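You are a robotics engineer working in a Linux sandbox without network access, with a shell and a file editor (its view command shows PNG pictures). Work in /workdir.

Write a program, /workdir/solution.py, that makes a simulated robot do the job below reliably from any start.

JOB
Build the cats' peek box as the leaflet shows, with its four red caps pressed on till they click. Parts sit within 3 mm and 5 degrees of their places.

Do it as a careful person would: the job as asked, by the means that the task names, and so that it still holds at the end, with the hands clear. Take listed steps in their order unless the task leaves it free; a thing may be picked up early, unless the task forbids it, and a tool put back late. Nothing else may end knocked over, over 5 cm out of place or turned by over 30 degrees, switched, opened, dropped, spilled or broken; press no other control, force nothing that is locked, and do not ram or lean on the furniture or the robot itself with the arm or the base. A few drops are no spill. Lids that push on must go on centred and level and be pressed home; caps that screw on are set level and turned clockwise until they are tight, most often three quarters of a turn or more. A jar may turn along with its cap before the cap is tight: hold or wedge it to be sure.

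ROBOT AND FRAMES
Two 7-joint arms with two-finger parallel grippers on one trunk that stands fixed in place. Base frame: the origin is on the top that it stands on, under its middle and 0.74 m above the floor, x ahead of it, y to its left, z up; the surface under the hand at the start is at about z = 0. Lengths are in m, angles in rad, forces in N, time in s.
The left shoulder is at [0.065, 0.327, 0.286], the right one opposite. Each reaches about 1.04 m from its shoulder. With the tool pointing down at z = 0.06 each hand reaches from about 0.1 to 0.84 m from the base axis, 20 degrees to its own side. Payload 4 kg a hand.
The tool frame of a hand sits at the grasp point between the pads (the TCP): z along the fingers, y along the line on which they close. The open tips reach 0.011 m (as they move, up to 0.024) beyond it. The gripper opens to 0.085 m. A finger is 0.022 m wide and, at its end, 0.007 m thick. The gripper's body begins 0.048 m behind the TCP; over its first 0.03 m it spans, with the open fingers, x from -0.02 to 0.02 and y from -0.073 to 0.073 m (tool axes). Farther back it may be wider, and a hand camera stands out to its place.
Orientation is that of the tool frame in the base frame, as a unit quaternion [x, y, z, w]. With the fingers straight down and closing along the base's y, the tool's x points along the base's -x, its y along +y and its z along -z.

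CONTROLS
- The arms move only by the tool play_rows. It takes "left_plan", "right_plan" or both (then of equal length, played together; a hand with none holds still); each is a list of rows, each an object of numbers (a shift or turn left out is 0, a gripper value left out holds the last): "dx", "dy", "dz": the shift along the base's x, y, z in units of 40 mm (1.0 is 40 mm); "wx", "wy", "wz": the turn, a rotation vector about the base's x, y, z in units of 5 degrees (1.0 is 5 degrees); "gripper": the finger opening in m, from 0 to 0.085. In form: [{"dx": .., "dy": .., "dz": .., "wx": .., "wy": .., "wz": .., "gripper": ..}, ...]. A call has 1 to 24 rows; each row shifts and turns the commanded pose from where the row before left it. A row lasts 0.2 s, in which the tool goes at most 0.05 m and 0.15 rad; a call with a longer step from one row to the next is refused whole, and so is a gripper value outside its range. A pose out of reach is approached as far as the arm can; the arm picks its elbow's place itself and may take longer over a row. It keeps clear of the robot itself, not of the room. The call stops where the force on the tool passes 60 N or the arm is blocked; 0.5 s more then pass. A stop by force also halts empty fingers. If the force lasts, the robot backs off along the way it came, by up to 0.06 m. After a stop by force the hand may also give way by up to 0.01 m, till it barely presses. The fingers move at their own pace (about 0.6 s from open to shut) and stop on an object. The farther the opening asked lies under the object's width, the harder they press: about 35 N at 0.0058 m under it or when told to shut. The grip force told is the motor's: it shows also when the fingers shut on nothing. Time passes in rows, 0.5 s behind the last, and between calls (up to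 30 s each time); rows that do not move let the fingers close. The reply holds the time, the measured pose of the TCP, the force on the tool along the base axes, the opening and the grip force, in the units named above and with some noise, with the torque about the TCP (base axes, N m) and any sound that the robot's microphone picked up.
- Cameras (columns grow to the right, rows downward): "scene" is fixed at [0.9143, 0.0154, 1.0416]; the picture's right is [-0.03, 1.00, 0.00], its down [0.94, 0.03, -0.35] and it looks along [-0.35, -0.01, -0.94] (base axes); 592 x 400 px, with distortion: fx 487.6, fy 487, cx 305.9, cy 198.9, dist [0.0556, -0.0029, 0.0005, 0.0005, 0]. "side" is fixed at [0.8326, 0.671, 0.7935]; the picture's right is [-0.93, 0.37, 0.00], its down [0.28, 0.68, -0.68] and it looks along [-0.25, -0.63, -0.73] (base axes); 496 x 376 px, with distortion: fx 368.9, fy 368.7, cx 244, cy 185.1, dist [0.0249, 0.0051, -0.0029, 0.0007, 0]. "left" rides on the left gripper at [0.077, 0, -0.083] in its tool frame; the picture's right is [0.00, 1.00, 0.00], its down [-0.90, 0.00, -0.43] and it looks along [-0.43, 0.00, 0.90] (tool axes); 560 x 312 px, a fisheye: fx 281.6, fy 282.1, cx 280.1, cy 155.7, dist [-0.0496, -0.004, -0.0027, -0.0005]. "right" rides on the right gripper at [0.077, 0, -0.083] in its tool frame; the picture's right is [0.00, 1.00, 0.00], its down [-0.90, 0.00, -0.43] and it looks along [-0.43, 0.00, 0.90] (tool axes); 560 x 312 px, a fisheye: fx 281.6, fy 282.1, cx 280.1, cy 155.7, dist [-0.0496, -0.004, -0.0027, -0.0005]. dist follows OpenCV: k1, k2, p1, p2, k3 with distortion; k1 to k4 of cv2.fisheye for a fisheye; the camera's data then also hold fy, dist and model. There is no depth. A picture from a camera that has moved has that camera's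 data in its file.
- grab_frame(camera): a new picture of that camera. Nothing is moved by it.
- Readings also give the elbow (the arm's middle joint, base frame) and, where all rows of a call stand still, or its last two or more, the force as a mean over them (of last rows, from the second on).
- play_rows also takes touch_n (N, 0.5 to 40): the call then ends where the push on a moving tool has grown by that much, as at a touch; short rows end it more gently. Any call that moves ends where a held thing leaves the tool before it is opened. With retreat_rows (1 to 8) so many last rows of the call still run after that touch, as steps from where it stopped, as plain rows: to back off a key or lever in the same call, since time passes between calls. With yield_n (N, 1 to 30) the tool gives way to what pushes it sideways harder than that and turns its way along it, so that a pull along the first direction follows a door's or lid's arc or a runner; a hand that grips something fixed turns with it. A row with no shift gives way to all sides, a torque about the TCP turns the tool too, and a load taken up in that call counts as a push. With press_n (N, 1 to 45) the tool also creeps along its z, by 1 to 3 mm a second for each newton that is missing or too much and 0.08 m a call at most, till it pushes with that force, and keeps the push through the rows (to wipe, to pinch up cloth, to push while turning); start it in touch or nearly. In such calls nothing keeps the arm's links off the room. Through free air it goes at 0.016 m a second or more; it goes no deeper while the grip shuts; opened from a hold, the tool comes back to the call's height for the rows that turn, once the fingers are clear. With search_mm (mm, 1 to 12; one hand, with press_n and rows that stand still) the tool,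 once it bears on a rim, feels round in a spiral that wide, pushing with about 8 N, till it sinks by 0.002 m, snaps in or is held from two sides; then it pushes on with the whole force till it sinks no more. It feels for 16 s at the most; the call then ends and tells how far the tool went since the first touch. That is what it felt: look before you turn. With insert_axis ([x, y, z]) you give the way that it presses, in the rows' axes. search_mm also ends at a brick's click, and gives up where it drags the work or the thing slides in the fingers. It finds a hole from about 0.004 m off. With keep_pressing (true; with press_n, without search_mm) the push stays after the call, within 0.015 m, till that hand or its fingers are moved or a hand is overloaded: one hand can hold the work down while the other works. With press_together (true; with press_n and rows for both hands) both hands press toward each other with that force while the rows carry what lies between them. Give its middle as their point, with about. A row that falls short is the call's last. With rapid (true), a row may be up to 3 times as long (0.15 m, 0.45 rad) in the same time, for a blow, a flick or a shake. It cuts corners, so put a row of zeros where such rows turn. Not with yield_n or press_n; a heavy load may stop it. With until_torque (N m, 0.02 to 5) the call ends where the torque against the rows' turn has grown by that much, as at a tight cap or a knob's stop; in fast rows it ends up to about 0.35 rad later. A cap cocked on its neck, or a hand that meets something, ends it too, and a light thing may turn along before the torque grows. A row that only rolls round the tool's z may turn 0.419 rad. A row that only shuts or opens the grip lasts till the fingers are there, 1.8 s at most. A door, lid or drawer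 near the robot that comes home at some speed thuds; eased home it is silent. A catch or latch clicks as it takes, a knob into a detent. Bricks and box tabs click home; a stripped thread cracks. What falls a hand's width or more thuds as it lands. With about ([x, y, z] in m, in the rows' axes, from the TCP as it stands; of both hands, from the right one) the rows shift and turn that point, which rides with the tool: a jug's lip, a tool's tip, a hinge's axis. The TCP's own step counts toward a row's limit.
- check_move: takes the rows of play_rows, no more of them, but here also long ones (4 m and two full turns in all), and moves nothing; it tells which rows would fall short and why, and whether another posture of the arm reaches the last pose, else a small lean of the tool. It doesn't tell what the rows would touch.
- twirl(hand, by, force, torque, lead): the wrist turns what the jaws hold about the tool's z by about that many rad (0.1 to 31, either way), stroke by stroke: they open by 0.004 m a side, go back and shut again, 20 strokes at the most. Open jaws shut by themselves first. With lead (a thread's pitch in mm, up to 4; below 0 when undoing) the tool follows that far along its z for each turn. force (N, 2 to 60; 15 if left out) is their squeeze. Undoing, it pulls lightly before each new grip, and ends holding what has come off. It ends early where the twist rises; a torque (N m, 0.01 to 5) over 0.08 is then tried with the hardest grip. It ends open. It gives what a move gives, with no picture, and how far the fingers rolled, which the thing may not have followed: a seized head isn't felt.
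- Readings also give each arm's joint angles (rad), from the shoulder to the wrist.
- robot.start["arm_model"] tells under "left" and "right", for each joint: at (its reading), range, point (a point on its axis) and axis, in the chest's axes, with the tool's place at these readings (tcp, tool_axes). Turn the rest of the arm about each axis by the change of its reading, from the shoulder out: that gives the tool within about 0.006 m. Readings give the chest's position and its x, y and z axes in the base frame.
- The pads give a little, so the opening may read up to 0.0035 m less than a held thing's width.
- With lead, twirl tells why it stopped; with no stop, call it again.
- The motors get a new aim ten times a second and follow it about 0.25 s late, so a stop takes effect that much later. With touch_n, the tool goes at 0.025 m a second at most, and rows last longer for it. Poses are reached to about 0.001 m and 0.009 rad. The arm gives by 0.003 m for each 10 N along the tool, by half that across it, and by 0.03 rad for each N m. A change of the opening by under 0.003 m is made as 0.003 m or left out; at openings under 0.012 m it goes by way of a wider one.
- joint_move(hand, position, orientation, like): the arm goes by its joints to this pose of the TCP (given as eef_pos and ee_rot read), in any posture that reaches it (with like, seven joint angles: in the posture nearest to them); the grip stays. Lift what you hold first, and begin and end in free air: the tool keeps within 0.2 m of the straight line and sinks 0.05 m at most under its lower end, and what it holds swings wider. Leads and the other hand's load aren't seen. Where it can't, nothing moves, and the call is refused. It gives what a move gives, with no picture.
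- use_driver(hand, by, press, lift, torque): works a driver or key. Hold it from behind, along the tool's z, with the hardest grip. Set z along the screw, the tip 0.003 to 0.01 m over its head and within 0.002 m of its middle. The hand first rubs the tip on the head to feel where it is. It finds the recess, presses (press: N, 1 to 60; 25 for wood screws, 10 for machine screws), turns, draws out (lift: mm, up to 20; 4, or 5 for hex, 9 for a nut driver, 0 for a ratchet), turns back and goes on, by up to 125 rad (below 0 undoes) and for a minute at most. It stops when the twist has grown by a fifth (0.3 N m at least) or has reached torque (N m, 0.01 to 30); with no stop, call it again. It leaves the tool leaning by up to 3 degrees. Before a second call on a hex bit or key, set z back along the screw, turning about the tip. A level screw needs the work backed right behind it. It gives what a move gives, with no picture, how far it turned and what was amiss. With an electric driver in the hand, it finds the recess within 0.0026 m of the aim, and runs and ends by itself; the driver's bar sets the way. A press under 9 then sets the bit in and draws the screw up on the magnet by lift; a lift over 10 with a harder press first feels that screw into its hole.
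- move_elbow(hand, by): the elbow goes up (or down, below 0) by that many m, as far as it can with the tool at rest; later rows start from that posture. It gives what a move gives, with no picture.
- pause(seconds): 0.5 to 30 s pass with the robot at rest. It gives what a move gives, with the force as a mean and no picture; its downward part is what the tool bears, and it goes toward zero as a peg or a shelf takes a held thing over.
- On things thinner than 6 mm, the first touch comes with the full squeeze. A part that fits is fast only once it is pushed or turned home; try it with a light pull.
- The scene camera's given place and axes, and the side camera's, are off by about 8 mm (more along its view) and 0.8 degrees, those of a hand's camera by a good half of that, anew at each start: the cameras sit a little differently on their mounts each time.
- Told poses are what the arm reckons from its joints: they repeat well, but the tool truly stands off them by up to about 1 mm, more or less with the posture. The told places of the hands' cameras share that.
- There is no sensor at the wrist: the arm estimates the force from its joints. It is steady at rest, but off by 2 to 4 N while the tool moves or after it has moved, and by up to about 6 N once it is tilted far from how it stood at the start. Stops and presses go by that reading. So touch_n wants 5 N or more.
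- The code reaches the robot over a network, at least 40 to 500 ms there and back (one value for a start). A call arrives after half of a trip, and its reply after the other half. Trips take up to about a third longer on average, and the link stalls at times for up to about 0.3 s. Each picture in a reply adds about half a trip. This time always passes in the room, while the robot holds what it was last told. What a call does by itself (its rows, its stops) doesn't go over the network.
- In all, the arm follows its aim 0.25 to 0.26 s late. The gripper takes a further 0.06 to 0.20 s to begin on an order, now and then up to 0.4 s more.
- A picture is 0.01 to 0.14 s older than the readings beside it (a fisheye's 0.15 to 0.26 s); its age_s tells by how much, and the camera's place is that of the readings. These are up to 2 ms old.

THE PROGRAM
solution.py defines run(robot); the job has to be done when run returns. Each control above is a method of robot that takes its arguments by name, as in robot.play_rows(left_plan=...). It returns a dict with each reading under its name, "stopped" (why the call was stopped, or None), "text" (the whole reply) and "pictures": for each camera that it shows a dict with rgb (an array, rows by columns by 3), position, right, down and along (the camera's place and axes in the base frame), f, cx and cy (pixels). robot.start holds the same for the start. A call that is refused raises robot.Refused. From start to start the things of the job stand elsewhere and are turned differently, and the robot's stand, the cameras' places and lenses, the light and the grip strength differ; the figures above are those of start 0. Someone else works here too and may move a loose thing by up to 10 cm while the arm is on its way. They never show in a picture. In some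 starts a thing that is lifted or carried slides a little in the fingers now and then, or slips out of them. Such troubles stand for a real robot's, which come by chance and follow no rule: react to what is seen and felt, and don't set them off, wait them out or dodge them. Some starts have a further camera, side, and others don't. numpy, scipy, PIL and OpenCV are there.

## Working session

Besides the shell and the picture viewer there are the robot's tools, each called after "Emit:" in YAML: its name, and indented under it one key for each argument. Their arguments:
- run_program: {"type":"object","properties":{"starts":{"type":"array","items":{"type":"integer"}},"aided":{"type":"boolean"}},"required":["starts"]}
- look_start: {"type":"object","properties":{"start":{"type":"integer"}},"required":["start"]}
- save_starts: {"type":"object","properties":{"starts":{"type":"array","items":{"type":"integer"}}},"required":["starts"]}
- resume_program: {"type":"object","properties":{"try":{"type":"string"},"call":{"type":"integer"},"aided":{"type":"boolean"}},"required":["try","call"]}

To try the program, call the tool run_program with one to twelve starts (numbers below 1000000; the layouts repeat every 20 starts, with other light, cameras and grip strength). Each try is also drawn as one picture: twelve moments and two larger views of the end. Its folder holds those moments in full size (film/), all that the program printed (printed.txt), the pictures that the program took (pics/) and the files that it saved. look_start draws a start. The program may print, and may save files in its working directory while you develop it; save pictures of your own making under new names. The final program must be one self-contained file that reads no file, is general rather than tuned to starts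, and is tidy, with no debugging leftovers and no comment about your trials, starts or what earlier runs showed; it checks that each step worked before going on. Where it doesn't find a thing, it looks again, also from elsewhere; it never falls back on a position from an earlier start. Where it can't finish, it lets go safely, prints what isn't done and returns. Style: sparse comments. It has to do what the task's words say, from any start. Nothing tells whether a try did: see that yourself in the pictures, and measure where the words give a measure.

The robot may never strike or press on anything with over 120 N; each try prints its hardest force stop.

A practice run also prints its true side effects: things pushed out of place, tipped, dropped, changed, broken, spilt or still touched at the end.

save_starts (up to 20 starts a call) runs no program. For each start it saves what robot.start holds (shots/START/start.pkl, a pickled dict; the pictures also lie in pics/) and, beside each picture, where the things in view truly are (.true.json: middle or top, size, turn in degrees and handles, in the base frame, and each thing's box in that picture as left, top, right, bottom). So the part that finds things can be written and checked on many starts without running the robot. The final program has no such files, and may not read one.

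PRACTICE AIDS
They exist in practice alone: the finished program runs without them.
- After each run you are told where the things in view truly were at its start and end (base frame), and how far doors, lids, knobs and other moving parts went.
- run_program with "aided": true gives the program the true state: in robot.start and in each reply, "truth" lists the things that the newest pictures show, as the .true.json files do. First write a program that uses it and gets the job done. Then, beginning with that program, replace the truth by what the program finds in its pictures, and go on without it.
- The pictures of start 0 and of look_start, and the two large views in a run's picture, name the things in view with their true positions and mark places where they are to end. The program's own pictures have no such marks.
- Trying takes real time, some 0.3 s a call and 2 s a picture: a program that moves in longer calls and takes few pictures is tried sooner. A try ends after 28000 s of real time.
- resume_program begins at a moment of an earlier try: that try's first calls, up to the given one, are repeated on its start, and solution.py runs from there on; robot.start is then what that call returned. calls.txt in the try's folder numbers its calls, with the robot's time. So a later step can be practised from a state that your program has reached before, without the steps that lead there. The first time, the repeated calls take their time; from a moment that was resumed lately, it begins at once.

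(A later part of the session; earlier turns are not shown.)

```bash
cd /workdir && ls && wc -l src/*.py && ls runs | tail -15
```

```text
all.txt
dev
log.txt
m0.png
m1.png
mk.sh
pics
runs
shots
solution.py
src
src_v1
src_v2
src_v3
src_v4
src_v5
src_v6
src_v7
start0
t.py
v.png
v1.png
v2.png
   197 src/a_geom.py
   166 src/b_shapes.py
   251 src/c_vision.py
   223 src/d_search.py
   182 src/e_arm.py
   230 src/f_room.py
   243 src/g_find.py
   227 src/h_plan.py
   452 src/i_job.py
  2171 total
037_start345
037_start346
037_start347
037_start348
037_start349
038_start350
038_start351
038_start352
038_start353
038_start354
038_start355
038_start356
038_start357
038_start358
038_start359
```

```bash
cd /workdir && cat src/i_job.py
```

```text
# ---------------------------------------------------------------- handling

DITHERS = np.array([(0, 0), (0, 0.6), (0, -0.6), (0.7, 0), (-0.7, 0), (0.8, 0.8), (-0.8, -0.8), (-0.8, 0.8),
                    (0.8, -0.8), (0, 1.4), (0, -1.4), (1.6, 0), (-1.6, 0)]) * MM
FREE_SPOTS = np.array(list(itertools.product(np.arange(-0.28, 0.1, 0.025), np.arange(-0.47, 0.34, 0.025))))


class Handler(Planner):
    """Takes parts, passes them from hand to hand, and puts them down."""

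    def opening(self, part, tool, width):
        """The opening that leaves the fingers most room on both of their sides."""
        obstacles, way = self.obstacles(part), np.array([backed(tool, by) for by in (0.002, 0.015, 0.03)])

        def closeness(w):
            outside = [gripper(w).pick([i, i + 1]).at(way).gap(obstacles).min() for i in range(0, 10, 2)]
            return np.exp(-np.array([(w - width) / 2, *outside]) / 0.002).sum()

        in_holes = part.shape in PANELS and abs(tool[:3, 1] @ part.local[:3, 0]) > 0.9
        slacks = np.array([13, 11, 8] if in_holes else [26, 21, 17, 14, 11, 8]) * MM
        return min(np.minimum(width + slacks, WIDE_OPEN), key=closeness)

    def pick(self, part, arm, g):
        G, width = (column[g] for column in grasps(part.shape)[:2])
        opening = self.opening(part, part.local @ G, width)
        self.travel(arm, backed(part.local @ G, STAND_OFF), opening)
        view, scene, before = self.snap(arm), self.standing(part), part.local
        fit([view], [part], {part: sigma(2, 2, 0.5, 0.3, 0.3, 1.5)}, scene)
        share, seen = support([view], part, scene)
        if share < 0.4 and seen > 15:
            part.local = before
            raise Setback(f'the {part.shape.name} is not where it was')
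        # To catch a flat panel by its edges, the tips have to graze the ground as they shut.
        goal = backed(part.local @ G, -1.7 * MM * (part.shape in PANELS and width > 0.02))
        stopped = arm.slide(backed(goal, 0.025), touch_n=8)
        if not stopped:
            stopped = arm.steer(goal, 0.005, rest=1, touch_n=7)
        if min(apart(arm.at(), T)[0] for T in (goal, part.local @ G)) > 0.003:
            arm.slide(backed(arm.aim, STAND_OFF))
            raise Setback(f'the fingers could not get round the {part.shape.name}')
        if stopped:
            arm.slide(backed(arm.aim, 0.5 * MM))
        self.take(arm, part, G, width, opening)
        up = part.at(self.tools())[:3, 2] * np.sign(part.at(self.tools())[2, 2])
        self.check(arm, arm.slide(shifted(arm.aim, 0.018 * (up if up[2] > 0.9 else EZ)), 0.006, touch_n=15))

    def take(self, arm, part, G, width, opening):
        arm.set_grip(0)
        if not arm.holds(width, 0.0035):
            arm.set_grip(opening)
            arm.slide(backed(arm.aim, STAND_OFF))
            raise Setback(f'the fingers missed the {part.shape.name}')
        arm.held, arm.grip = part, arm.width()
        off_aim = offset(inv(arm.at()) @ part.at(self.tools()), inv(G))
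        part.parent, part.local = arm.side, nudged(inv(G), off_aim * (1, 0, 1, 0, 1, 0))

    def release(self, arm):
        part, arm.held = arm.held.loosen(self.tools()), None
        if part.shape is LONG_DIVIDER and arm.grip < 0.008:
            # Nothing holds it upright yet: its rocking has to die down between barely open fingers.
            arm.play([], 0.008, rest=44)
        arm.set_grip(self.opening(part, arm.at(), arm.grip))
        arm.slide(backed(arm.aim, STAND_OFF), 0.017, rest=2)

    def hand_over(self, part, meeting, taker, g):
        giver = self.other(taker)
        G, width = (column[g] for column in grasps(part.shape)[:2])
        self.park(taker)
        self.travel(giver, meeting @ inv(part.local))
        self.travel(taker, backed(part.at(self.tools()) @ G, 0.09), width + 0.018)
        for by in (0.04, 0):
            view = self.snap(taker)
            self.gauge(giver, [self.snap(giver), view])
            goal = view.told @ view.mount.local @ inv(view.eye()) @ part.at(self.tools()) @ G
            stopped = taker.steer(backed(goal, by), 0.005, rest=2, touch_n=8)
            if stopped or not giver.holds(giver.grip):
                taker.slide(backed(taker.aim, 0.08))
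                self.check(giver, stopped)
        self.take(taker, part, G, width, width + 0.018)
        giver.held = None
        giver.set_grip(giver.grip + 0.018)
        giver.slide(backed(giver.aim, 0.09), 0.02)
        self.park(giver)
        self.check(taker)

    def gauge(self, arm, views, box=False):
        """Measures how a part sits in a hand, and with box where that stands, both as this hand reckons."""
        part, scene = arm.held, self.standing()
        firm = sigma(1, 0.3, 0.7, 0.3, 0.3, 0.3) * np.repeat([1, 1 if part.shape in (POST, *PANELS) else 3], 3)
        slack = firm + sigma(2, 0, 3, 0, 3, 0)
        free = {view: ARM_ERROR for view in views if view.side != arm.side}
        stayed = Thing(part.shape, part.local, arm.side)
        if not box:
            fit(views, [stayed], free, self.things, (5, 4, 3, 2.2, 1.6, 1.2))
        elif self.register(views, hand=arm.side) < 0.45:
            raise Setback('the box is not as it was')
        fit(views, [stayed], {stayed: firm}, scene, (1.6, 1.2, 1, 0.8))
        moved = [Thing(part.shape, T, arm.side) for T in slides(views, part, scene)]
        for trial in moved:
            fit(views, [trial], {trial: slack}, scene, (2, 1.6, 1.2, 1, 0.8))
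        best = max([stayed, *moved], key=lambda trial: support(views, trial, scene)[0] + 0.04 * (trial is stayed))
        if best is not stayed:
            part.local = best.local
        free[part] = firm if best is stayed else slack
        if box:
            free[self.floor] = BOX_AT_REST
        fit(views, [part, *self.built() * box], free, self.things, (1.4, 1.1, 0.9, 0.8))
        if support(views, part, scene)[0] < 0.48:
            raise BadHold(f'the {part.shape.name} is not to be made out in the hand')

    def shove(self, part, arm, start, push):
        """Pushes a part that the fingers can't get round to where they can; it has to be found anew then."""
        self.travel(arm, shifted(start, STAND_OFF * EZ), 0)
        arm.slide(shifted(start, 0.02 * EZ), touch_n=8)
        if arm.steer(start, 0.004, rest=1, touch_n=6):
            arm.slide(shifted(arm.aim, MM * EZ))
        arm.slide(shifted(arm.aim, push), 0.005, rest=1, touch_n=9)
        back = shifted(arm.aim, -0.003 * unit(push))
        arm.play(paced(arm.aim, [back, shifted(back, STAND_OFF * EZ)], 0.015), rest=1)
        arm.set_grip(0.045)
        self.things.remove(part)
        raise Lost(part.shape, part.centre() + push / 2)

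    def set_down(self, arm):
        """Lowers what a hand holds on to free ground, and lets go of it there."""
        self.check(arm)
        part = arm.held
        tools = np.array([pose(spot, turn(EZ, yaw) @ arm.aim[:3, :3])
                          for spot in self.from_mat(FREE_SPOTS) for yaw in (-90, 0, 90)])
        points = apply(tools, self.bulk(arm).dotted(0.025))
        tools[:, 2, 3] += (Relief(self.obstacles(), CLEARANCE).at(points) - points[..., 2]).max(1)
        beside = Relief(self.obstacles(), 0.055).at(apply(tools @ part.local, part.shape.filling))
        within_reach = arm.posture(np.array([tool_pose(spot * (1, 1, 0)) for spot in tools[:, :3, 3]]))[0] > 0.36
        cost = (arm.strain(tools) + 50 * tools[:, 2, 3] - 5 * within_reach + 3 * (beside > MAT_TOP + 2 * MM).mean(1)
                + np.linalg.norm(tools[:, :3, 3] - arm.aim[:3, 3], axis=1)
                + 50 * self.astray(apply(tools @ part.local, part.shape.marks)).max(1))
        options = [(c, arm, shifted(tool, CLEARANCE * EZ)) for c, tool in zip(cost, tools) if c < np.inf]
        self.travel_to_any(options, f'put the {part.shape.name} down')
        self.let_down(arm, arm.aim[2, 3] - CLEARANCE - 0.02)

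    def let_down(self, arm, lowest_z):
        arm.slide(shifted(arm.aim, (lowest_z - arm.aim[2, 3]) * EZ), 0.003, touch_n=6)
        self.release(arm)


# ---------------------------------------------------------------- fitting a part

class Fitting:
    """Brings a held part down on to its seat, watched by both hands' cameras."""

    def __init__(self, job, arm, seat):
        self.job, self.arm, self.part, self.seat = job, arm, arm.held, seat
        self.cameras, self.gates = [arm], np.array(GATES[self.part.shape]) * MM
        self.hover, self.aside, self.dithers = self.gates[0] + 0.018, np.zeros(2), itertools.cycle(DITHERS)

    def place(self):
        return self.job.floor.at() @ self.seat

    def goal(self, height):
        return shifted(self.place() @ pose(np.r_[self.aside, 0]), height * EZ) @ inv(self.part.local)

    def heights(self):
        """How high each corner of the part is over its place."""
        marks = self.part.shape.marks
        return (apply(self.part.at(self.job.tools()), marks) - apply(self.place(), marks))[:, 2]

    def measure(self):
        self.job.check(self.arm)
        self.job.gauge(self.arm, [self.job.snap(arm) for arm in self.cameras], box=True)

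    def lower(self, height, step, force=6):
        stopped = self.arm.steer(self.goal(height), step, rest=2, touch_n=force)
        self.job.check(self.arm)
        return stopped

    def lift(self, height):
        rise = max(height - self.heights().min(), 0)
        self.job.check(self.arm, self.arm.slide(shifted(self.arm.aim, rise * EZ), 0.005))

    def carry_out(self, reviewed):
        job, arm, shape = self.job, self.arm, self.part.shape
        self.cameras, self.aside = [arm], np.zeros(2)
        job.travel(arm, self.goal(self.hover))
        views = [job.snap(arm)]
        # The lid is watched at one of the pins that it has to pass.
        watched = [Thing(CAP, job.floor.at() @ seat) for seat in SEATS[CAP]] if shape is LID else [self.part]
        with contextlib.suppress(Setback):
            views.append(job.look_at(watched, 0.17 + shape.radius / 3, views, [job.other(arm)], self.hover))
            self.cameras.append(job.other(arm))
        job.check(arm)
        job.gauge(arm, views, box=True)
        if not reviewed:
            job.check_box(views)
        self.lower(self.gates[0] + 0.009, 0.005)
        self.measure()
        for gate in self.gates:
            self.thread(gate)
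        if shape is not CAP:
            self.send_home()

    def thread(self, gate):
        """Passes a height where the part has to thread in; where it catches, lifts it out and aims anew."""
        stages = np.arange(gate - 0.007, 0.004, -0.014) if gate == self.gates[-1] else []
        for _ in range(5):
            for over, step in ((0.006, 0.004), (0.0025, 0.003)):
                if self.heights().mean() > gate + over + MM:
                    self.lower(gate + over, step)
            if all(self.sinks(height, gate) for height in [max(gate - 0.007, -MM), *stages[1:]]):
                return
            heights = self.heights()
            self.aside = next(self.dithers)
            if np.ptp(heights) > 0.002:
                self.aside = self.aside - 0.5 * MM * unit((heights - heights.mean()) @ self.part.shape.marks[:, :2])
            self.lift(gate + 0.006)
            self.measure()
        raise Setback(f'the {self.part.shape.name} does not go in')

    def sinks(self, height, gate):
        """Lowers the part, and tells whether all of it came along."""
        cap = self.part.shape is CAP
        self.lower(height, 0.002 if height > gate - 0.01 else 0.004, 11 if self.part.shape in (CAP, POST) else 6)
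        self.measure()
        height = max(height, 0)
        return self.heights().max() < (gate - 1.4 * MM if cap else height + min(0.45 * (gate - height), 3.2 * MM))

    def send_home(self):
        for force in (6, 10, 16):
            if self.heights().max() > 0.0012:
                self.lower(-0.0003 * force, 0.003, force)
                self.measure()
            if np.ptp(self.heights()) > 0.006:
                break
        if self.heights().mean() > 0.003:
            raise Setback(f'the {self.part.shape.name} does not go home')


# ---------------------------------------------------------------- the job

PATIENCE = 20


class Job(Handler):
    def __init__(self, robot):
        super().__init__(robot)
        self.surveyed, self.known, self.pushes, self.stalls = False, set(), 0, 0

    def undone(self):
        return [shape for shape in SEATS if self.open_seats(shape)]

    def unpressed(self):
        return [t for t in self.built() if t.shape is CAP and t not in self.clicked]

    def progress(self):
        return len(self.built()) + len(self.clicked)

    def build(self):
        """Takes step after step, till the box is done or too many have come to nothing."""
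        best, lost, doubtful = 0, [], False
        while (self.undone() or self.unpressed()) and self.stalls < PATIENCE:
            before = self.progress()
            try:
                if not self.surveyed:
                    self.survey()
                    self.surveyed = True
                for arm in self.arms:
                    if arm.held:
                        self.set_down(arm)
                if doubtful:
                    self.take_stock(lost)
                doubtful = False
                while lost:
                    loss = lost.pop()
                    self.hunt(loss.shape, loss.near)
                if self.unpressed():
                    self.press(self.unpressed()[0])
                else:
                    self.add(self.undone()[0])
            except (Setback, ValueError, IndexError) as setback:
                print('Setback:', setback)
                lost, doubtful = lost + [setback] * isinstance(setback, Lost), True
            self.stalls += self.progress() <= before
            if self.progress() > best:
                best, self.stalls = self.progress(), 0
                # What the lid will shut in is looked over once more before it goes on.
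                doubtful |= self.undone()[:1] == [LID]

    def take_stock(self, lost):
        """Looks over the box and what lies loose on it, adding to lost what is gone."""
        self.known.clear()
        self.review()
        views = []
        for part in reversed(self.strays()):
            try:
                self.found_seated(part, views)
            except Lost as loss:
                lost.append(loss)

    def strays(self):
        """The loose parts that lie in, on or against the box."""
        return [t for shape in SEATS for t in self.loose(shape)
                if self.over_box(apply(t.local, shape.hull.dotted(0.02))).any()]

    def hindrances(self, shape):
        """What has to come off the box before a shape goes on: strays, and later parts against its open seats."""
        steps = list(SEATS)
        seats = Boxes.join(shape.hull.at(self.floor.at() @ seat) for seat in self.open_seats(shape))
        later = [t for t in self.built() if t.shape in steps[steps.index(shape) + 1:]]
        found = [t for t in later if t.shape.hull.at(t.at()).gap(seats) < 2 * MM]
        return sorted(found + [t for t in self.strays() if t.shape is not shape], key=lambda t: steps.index(t.shape))

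    def found_seated(self, part, views):
        """Looks at a loose part closely, and tells if it sits in its place after all."""
        if not self.inspect(part, views):
            self.things.remove(part)
            raise Lost(part.shape, part.centre())
        self.known.add(part)
        seats = [(misfit(part.shape, part.local, self.floor.at() @ seat), seat) for seat in self.open_seats(part.shape)]
        gap, seat = min(seats, key=lambda option: option[0])
        if SEATED < gap < 4 * SEATED:
            self.register(views[-3:])
            gap = misfit(part.shape, part.local, self.floor.at() @ seat)
        if gap <= SEATED:
            part.parent, part.local = self.floor, seat
        return gap <= SEATED

    def add(self, shape):
        """Fits one more part of a shape; a part of another that lies in the way is first taken off the box."""
        if not self.loose(shape):
            self.hunt(shape)
        if not self.loose(shape):
            self.stalls += 3
            raise Setback(f'no {shape.name} is to be found')
        views, strays = [], self.strays()
        for part in strays + self.loose(shape):
            if part not in self.known and self.found_seated(part, views):
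                return
        in_the_way = [t.loosen() for t in self.hindrances(shape)[-1:]]
        plan = self.plan(in_the_way or strays or self.loose(shape), [] if in_the_way else self.open_seats(shape))
        if plan.holds:
            self.pushes = 0
        else:
            plan = self.make_room(plan.part)
        part, (arm, g), clicks = plan.part, plan.holds[0], self.clicks
        with self.attempt(arm, part.local @ grasps(part.shape)[0][g]):
            self.pick(part, arm, g)
            if plan.seat is None:
                raise BadHold(f'the {part.shape.name} has to be laid down and taken anew')
            if plan.meeting is not None:
                self.hand_over(part, plan.meeting, *plan.holds[1])
        arm = plan.holds[-1][0]
        with self.attempt(arm, self.floor.at() @ plan.seat @ inv(part.local)):
            self.fit_in(arm, plan.seat)
        self.release(arm)
        if self.clicks > clicks:
            self.clicked.add(part)
        self.confirm(part, plan.seat)

    def make_room(self, part):
        """Pushes a part that can't be taken; if that is no use, plans to take the last one fitted off the box again."""
        fitted = [t for shape in SEATS for t in self.built() if t.shape is shape]
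        walled_in = fitted and part in self.strays() and self.open_seats(LID)
        way = None if walled_in and self.pushes >= 3 else self.plan_shove(part)
        if way:
            self.pushes += 1
            self.shove(part, *way)
        if walled_in:
            last = min((t for t in fitted if t.shape is fitted[-1].shape), key=lambda t: apart(t.at(), part.local)[0])
            plan = self.plan([last.loosen()], [])
            if plan.holds:
                return plan
        raise Setback(f'there is no way to get at the {part.shape.name}')

    def fit_in(self, arm, seat):
        """Seats a held part; after a setback the box is looked over, and if it is whole the part is tried again."""
        fitting, count = Fitting(self, arm, seat), len(self.built())
        for tries_left in (2, 1, 0):
            try:
                return fitting.carry_out(reviewed=tries_left < 2)
            except Setback as setback:
                if isinstance(setback, (Lost, BadHold)) or not tries_left:
                    raise
                print('Setback:', setback)
            fitting.lift(fitting.hover)
            self.review()
            if len(self.built()) < count:
                raise Setback('the box has come apart')

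    @contextlib.contextmanager
    def attempt(self, arm, tool):
        """Notes a hand's pose where it leads to a setback, so that the next plan prefers another."""
        try:
            yield
        except Setback as setback:
            if not isinstance(setback, Lost):
                arm.failures.append(tool)
            raise

    def confirm(self, part, seat):
        views = [self.snap(arm) for arm in self.arms]
        part.parent, part.local = self.floor, seat
        self.register(views, part)
        if not self.sits(part, views):
            self.known.discard(part.loosen())
        self.check_box(views)

    def press(self, cap):
        """Presses a cap home with the shut fingertips, harder if no click is heard."""
        crown = apply(cap.at(), CAP_HEIGHT * EZ[None])[0]
        tools = np.array([tool_pose(crown + tip_reach(0) * EZ, yaw) for yaw in range(0, 360, 30)])
        options = [(strain + np.linalg.norm(offset(T, arm.aim) * (3, 3, 3, 0.3, 0.3, 0.3)), arm, T)
                   for arm in self.arms for strain, T in zip(arm.strain(shifted(tools, 0.03 * EZ)), tools)]
        _, arm, goal = min(options, key=lambda option: option[0])
        self.travel(arm, shifted(goal, 0.025 * EZ), 0)
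        clicks = self.clicks
        arm.steer(shifted(goal, -0.003 * EZ), 0.002, touch_n=6)
        on_pin = bool(-0.0025 < arm.at()[2, 3] - goal[2, 3] < 0.008)
        for force in (25, 45) * on_pin:
            if self.clicks == clicks:
                arm.play([], rest=10, press_n=force, insert_axis=[0, 0, -1])
        if on_pin and self.clicks == clicks:
            arm.slide(shifted(arm.at(), -0.017 * EZ), 0.0015, rest=3)
        home = self.clicks > clicks or on_pin and arm.at()[2, 3] < goal[2, 3] + 0.8 * MM
        arm.slide(shifted(arm.aim, STAND_OFF * EZ), 0.01, rest=2)
        arm.set_grip(0.045)
        if not home:
            raise Setback('a cap did not click')
        self.clicked.add(cap)

    def leave(self):
        """Puts down what is still held, takes the hands clear and tells what is not done."""
        for arm in self.arms:
            with contextlib.suppress(Setback):
                if arm.held:
                    self.set_down(arm)
            with contextlib.suppress(Setback):
                if arm.held:
                    self.let_down(arm, 0)
                self.park(arm)
        left = [f'{len(self.open_seats(shape))} x {shape.name} to fit' for shape in self.undone()]
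        left += ['a cap to press home'] * len(self.unpressed())
        print('Not done: ' + ', '.join(left) if left else 'The peek box is built.')


def run(robot):
    job = Job(robot)
    try:
        job.build()
    except Exception as error:
        print('Stopped:', repr(error))
    job.leave()
```

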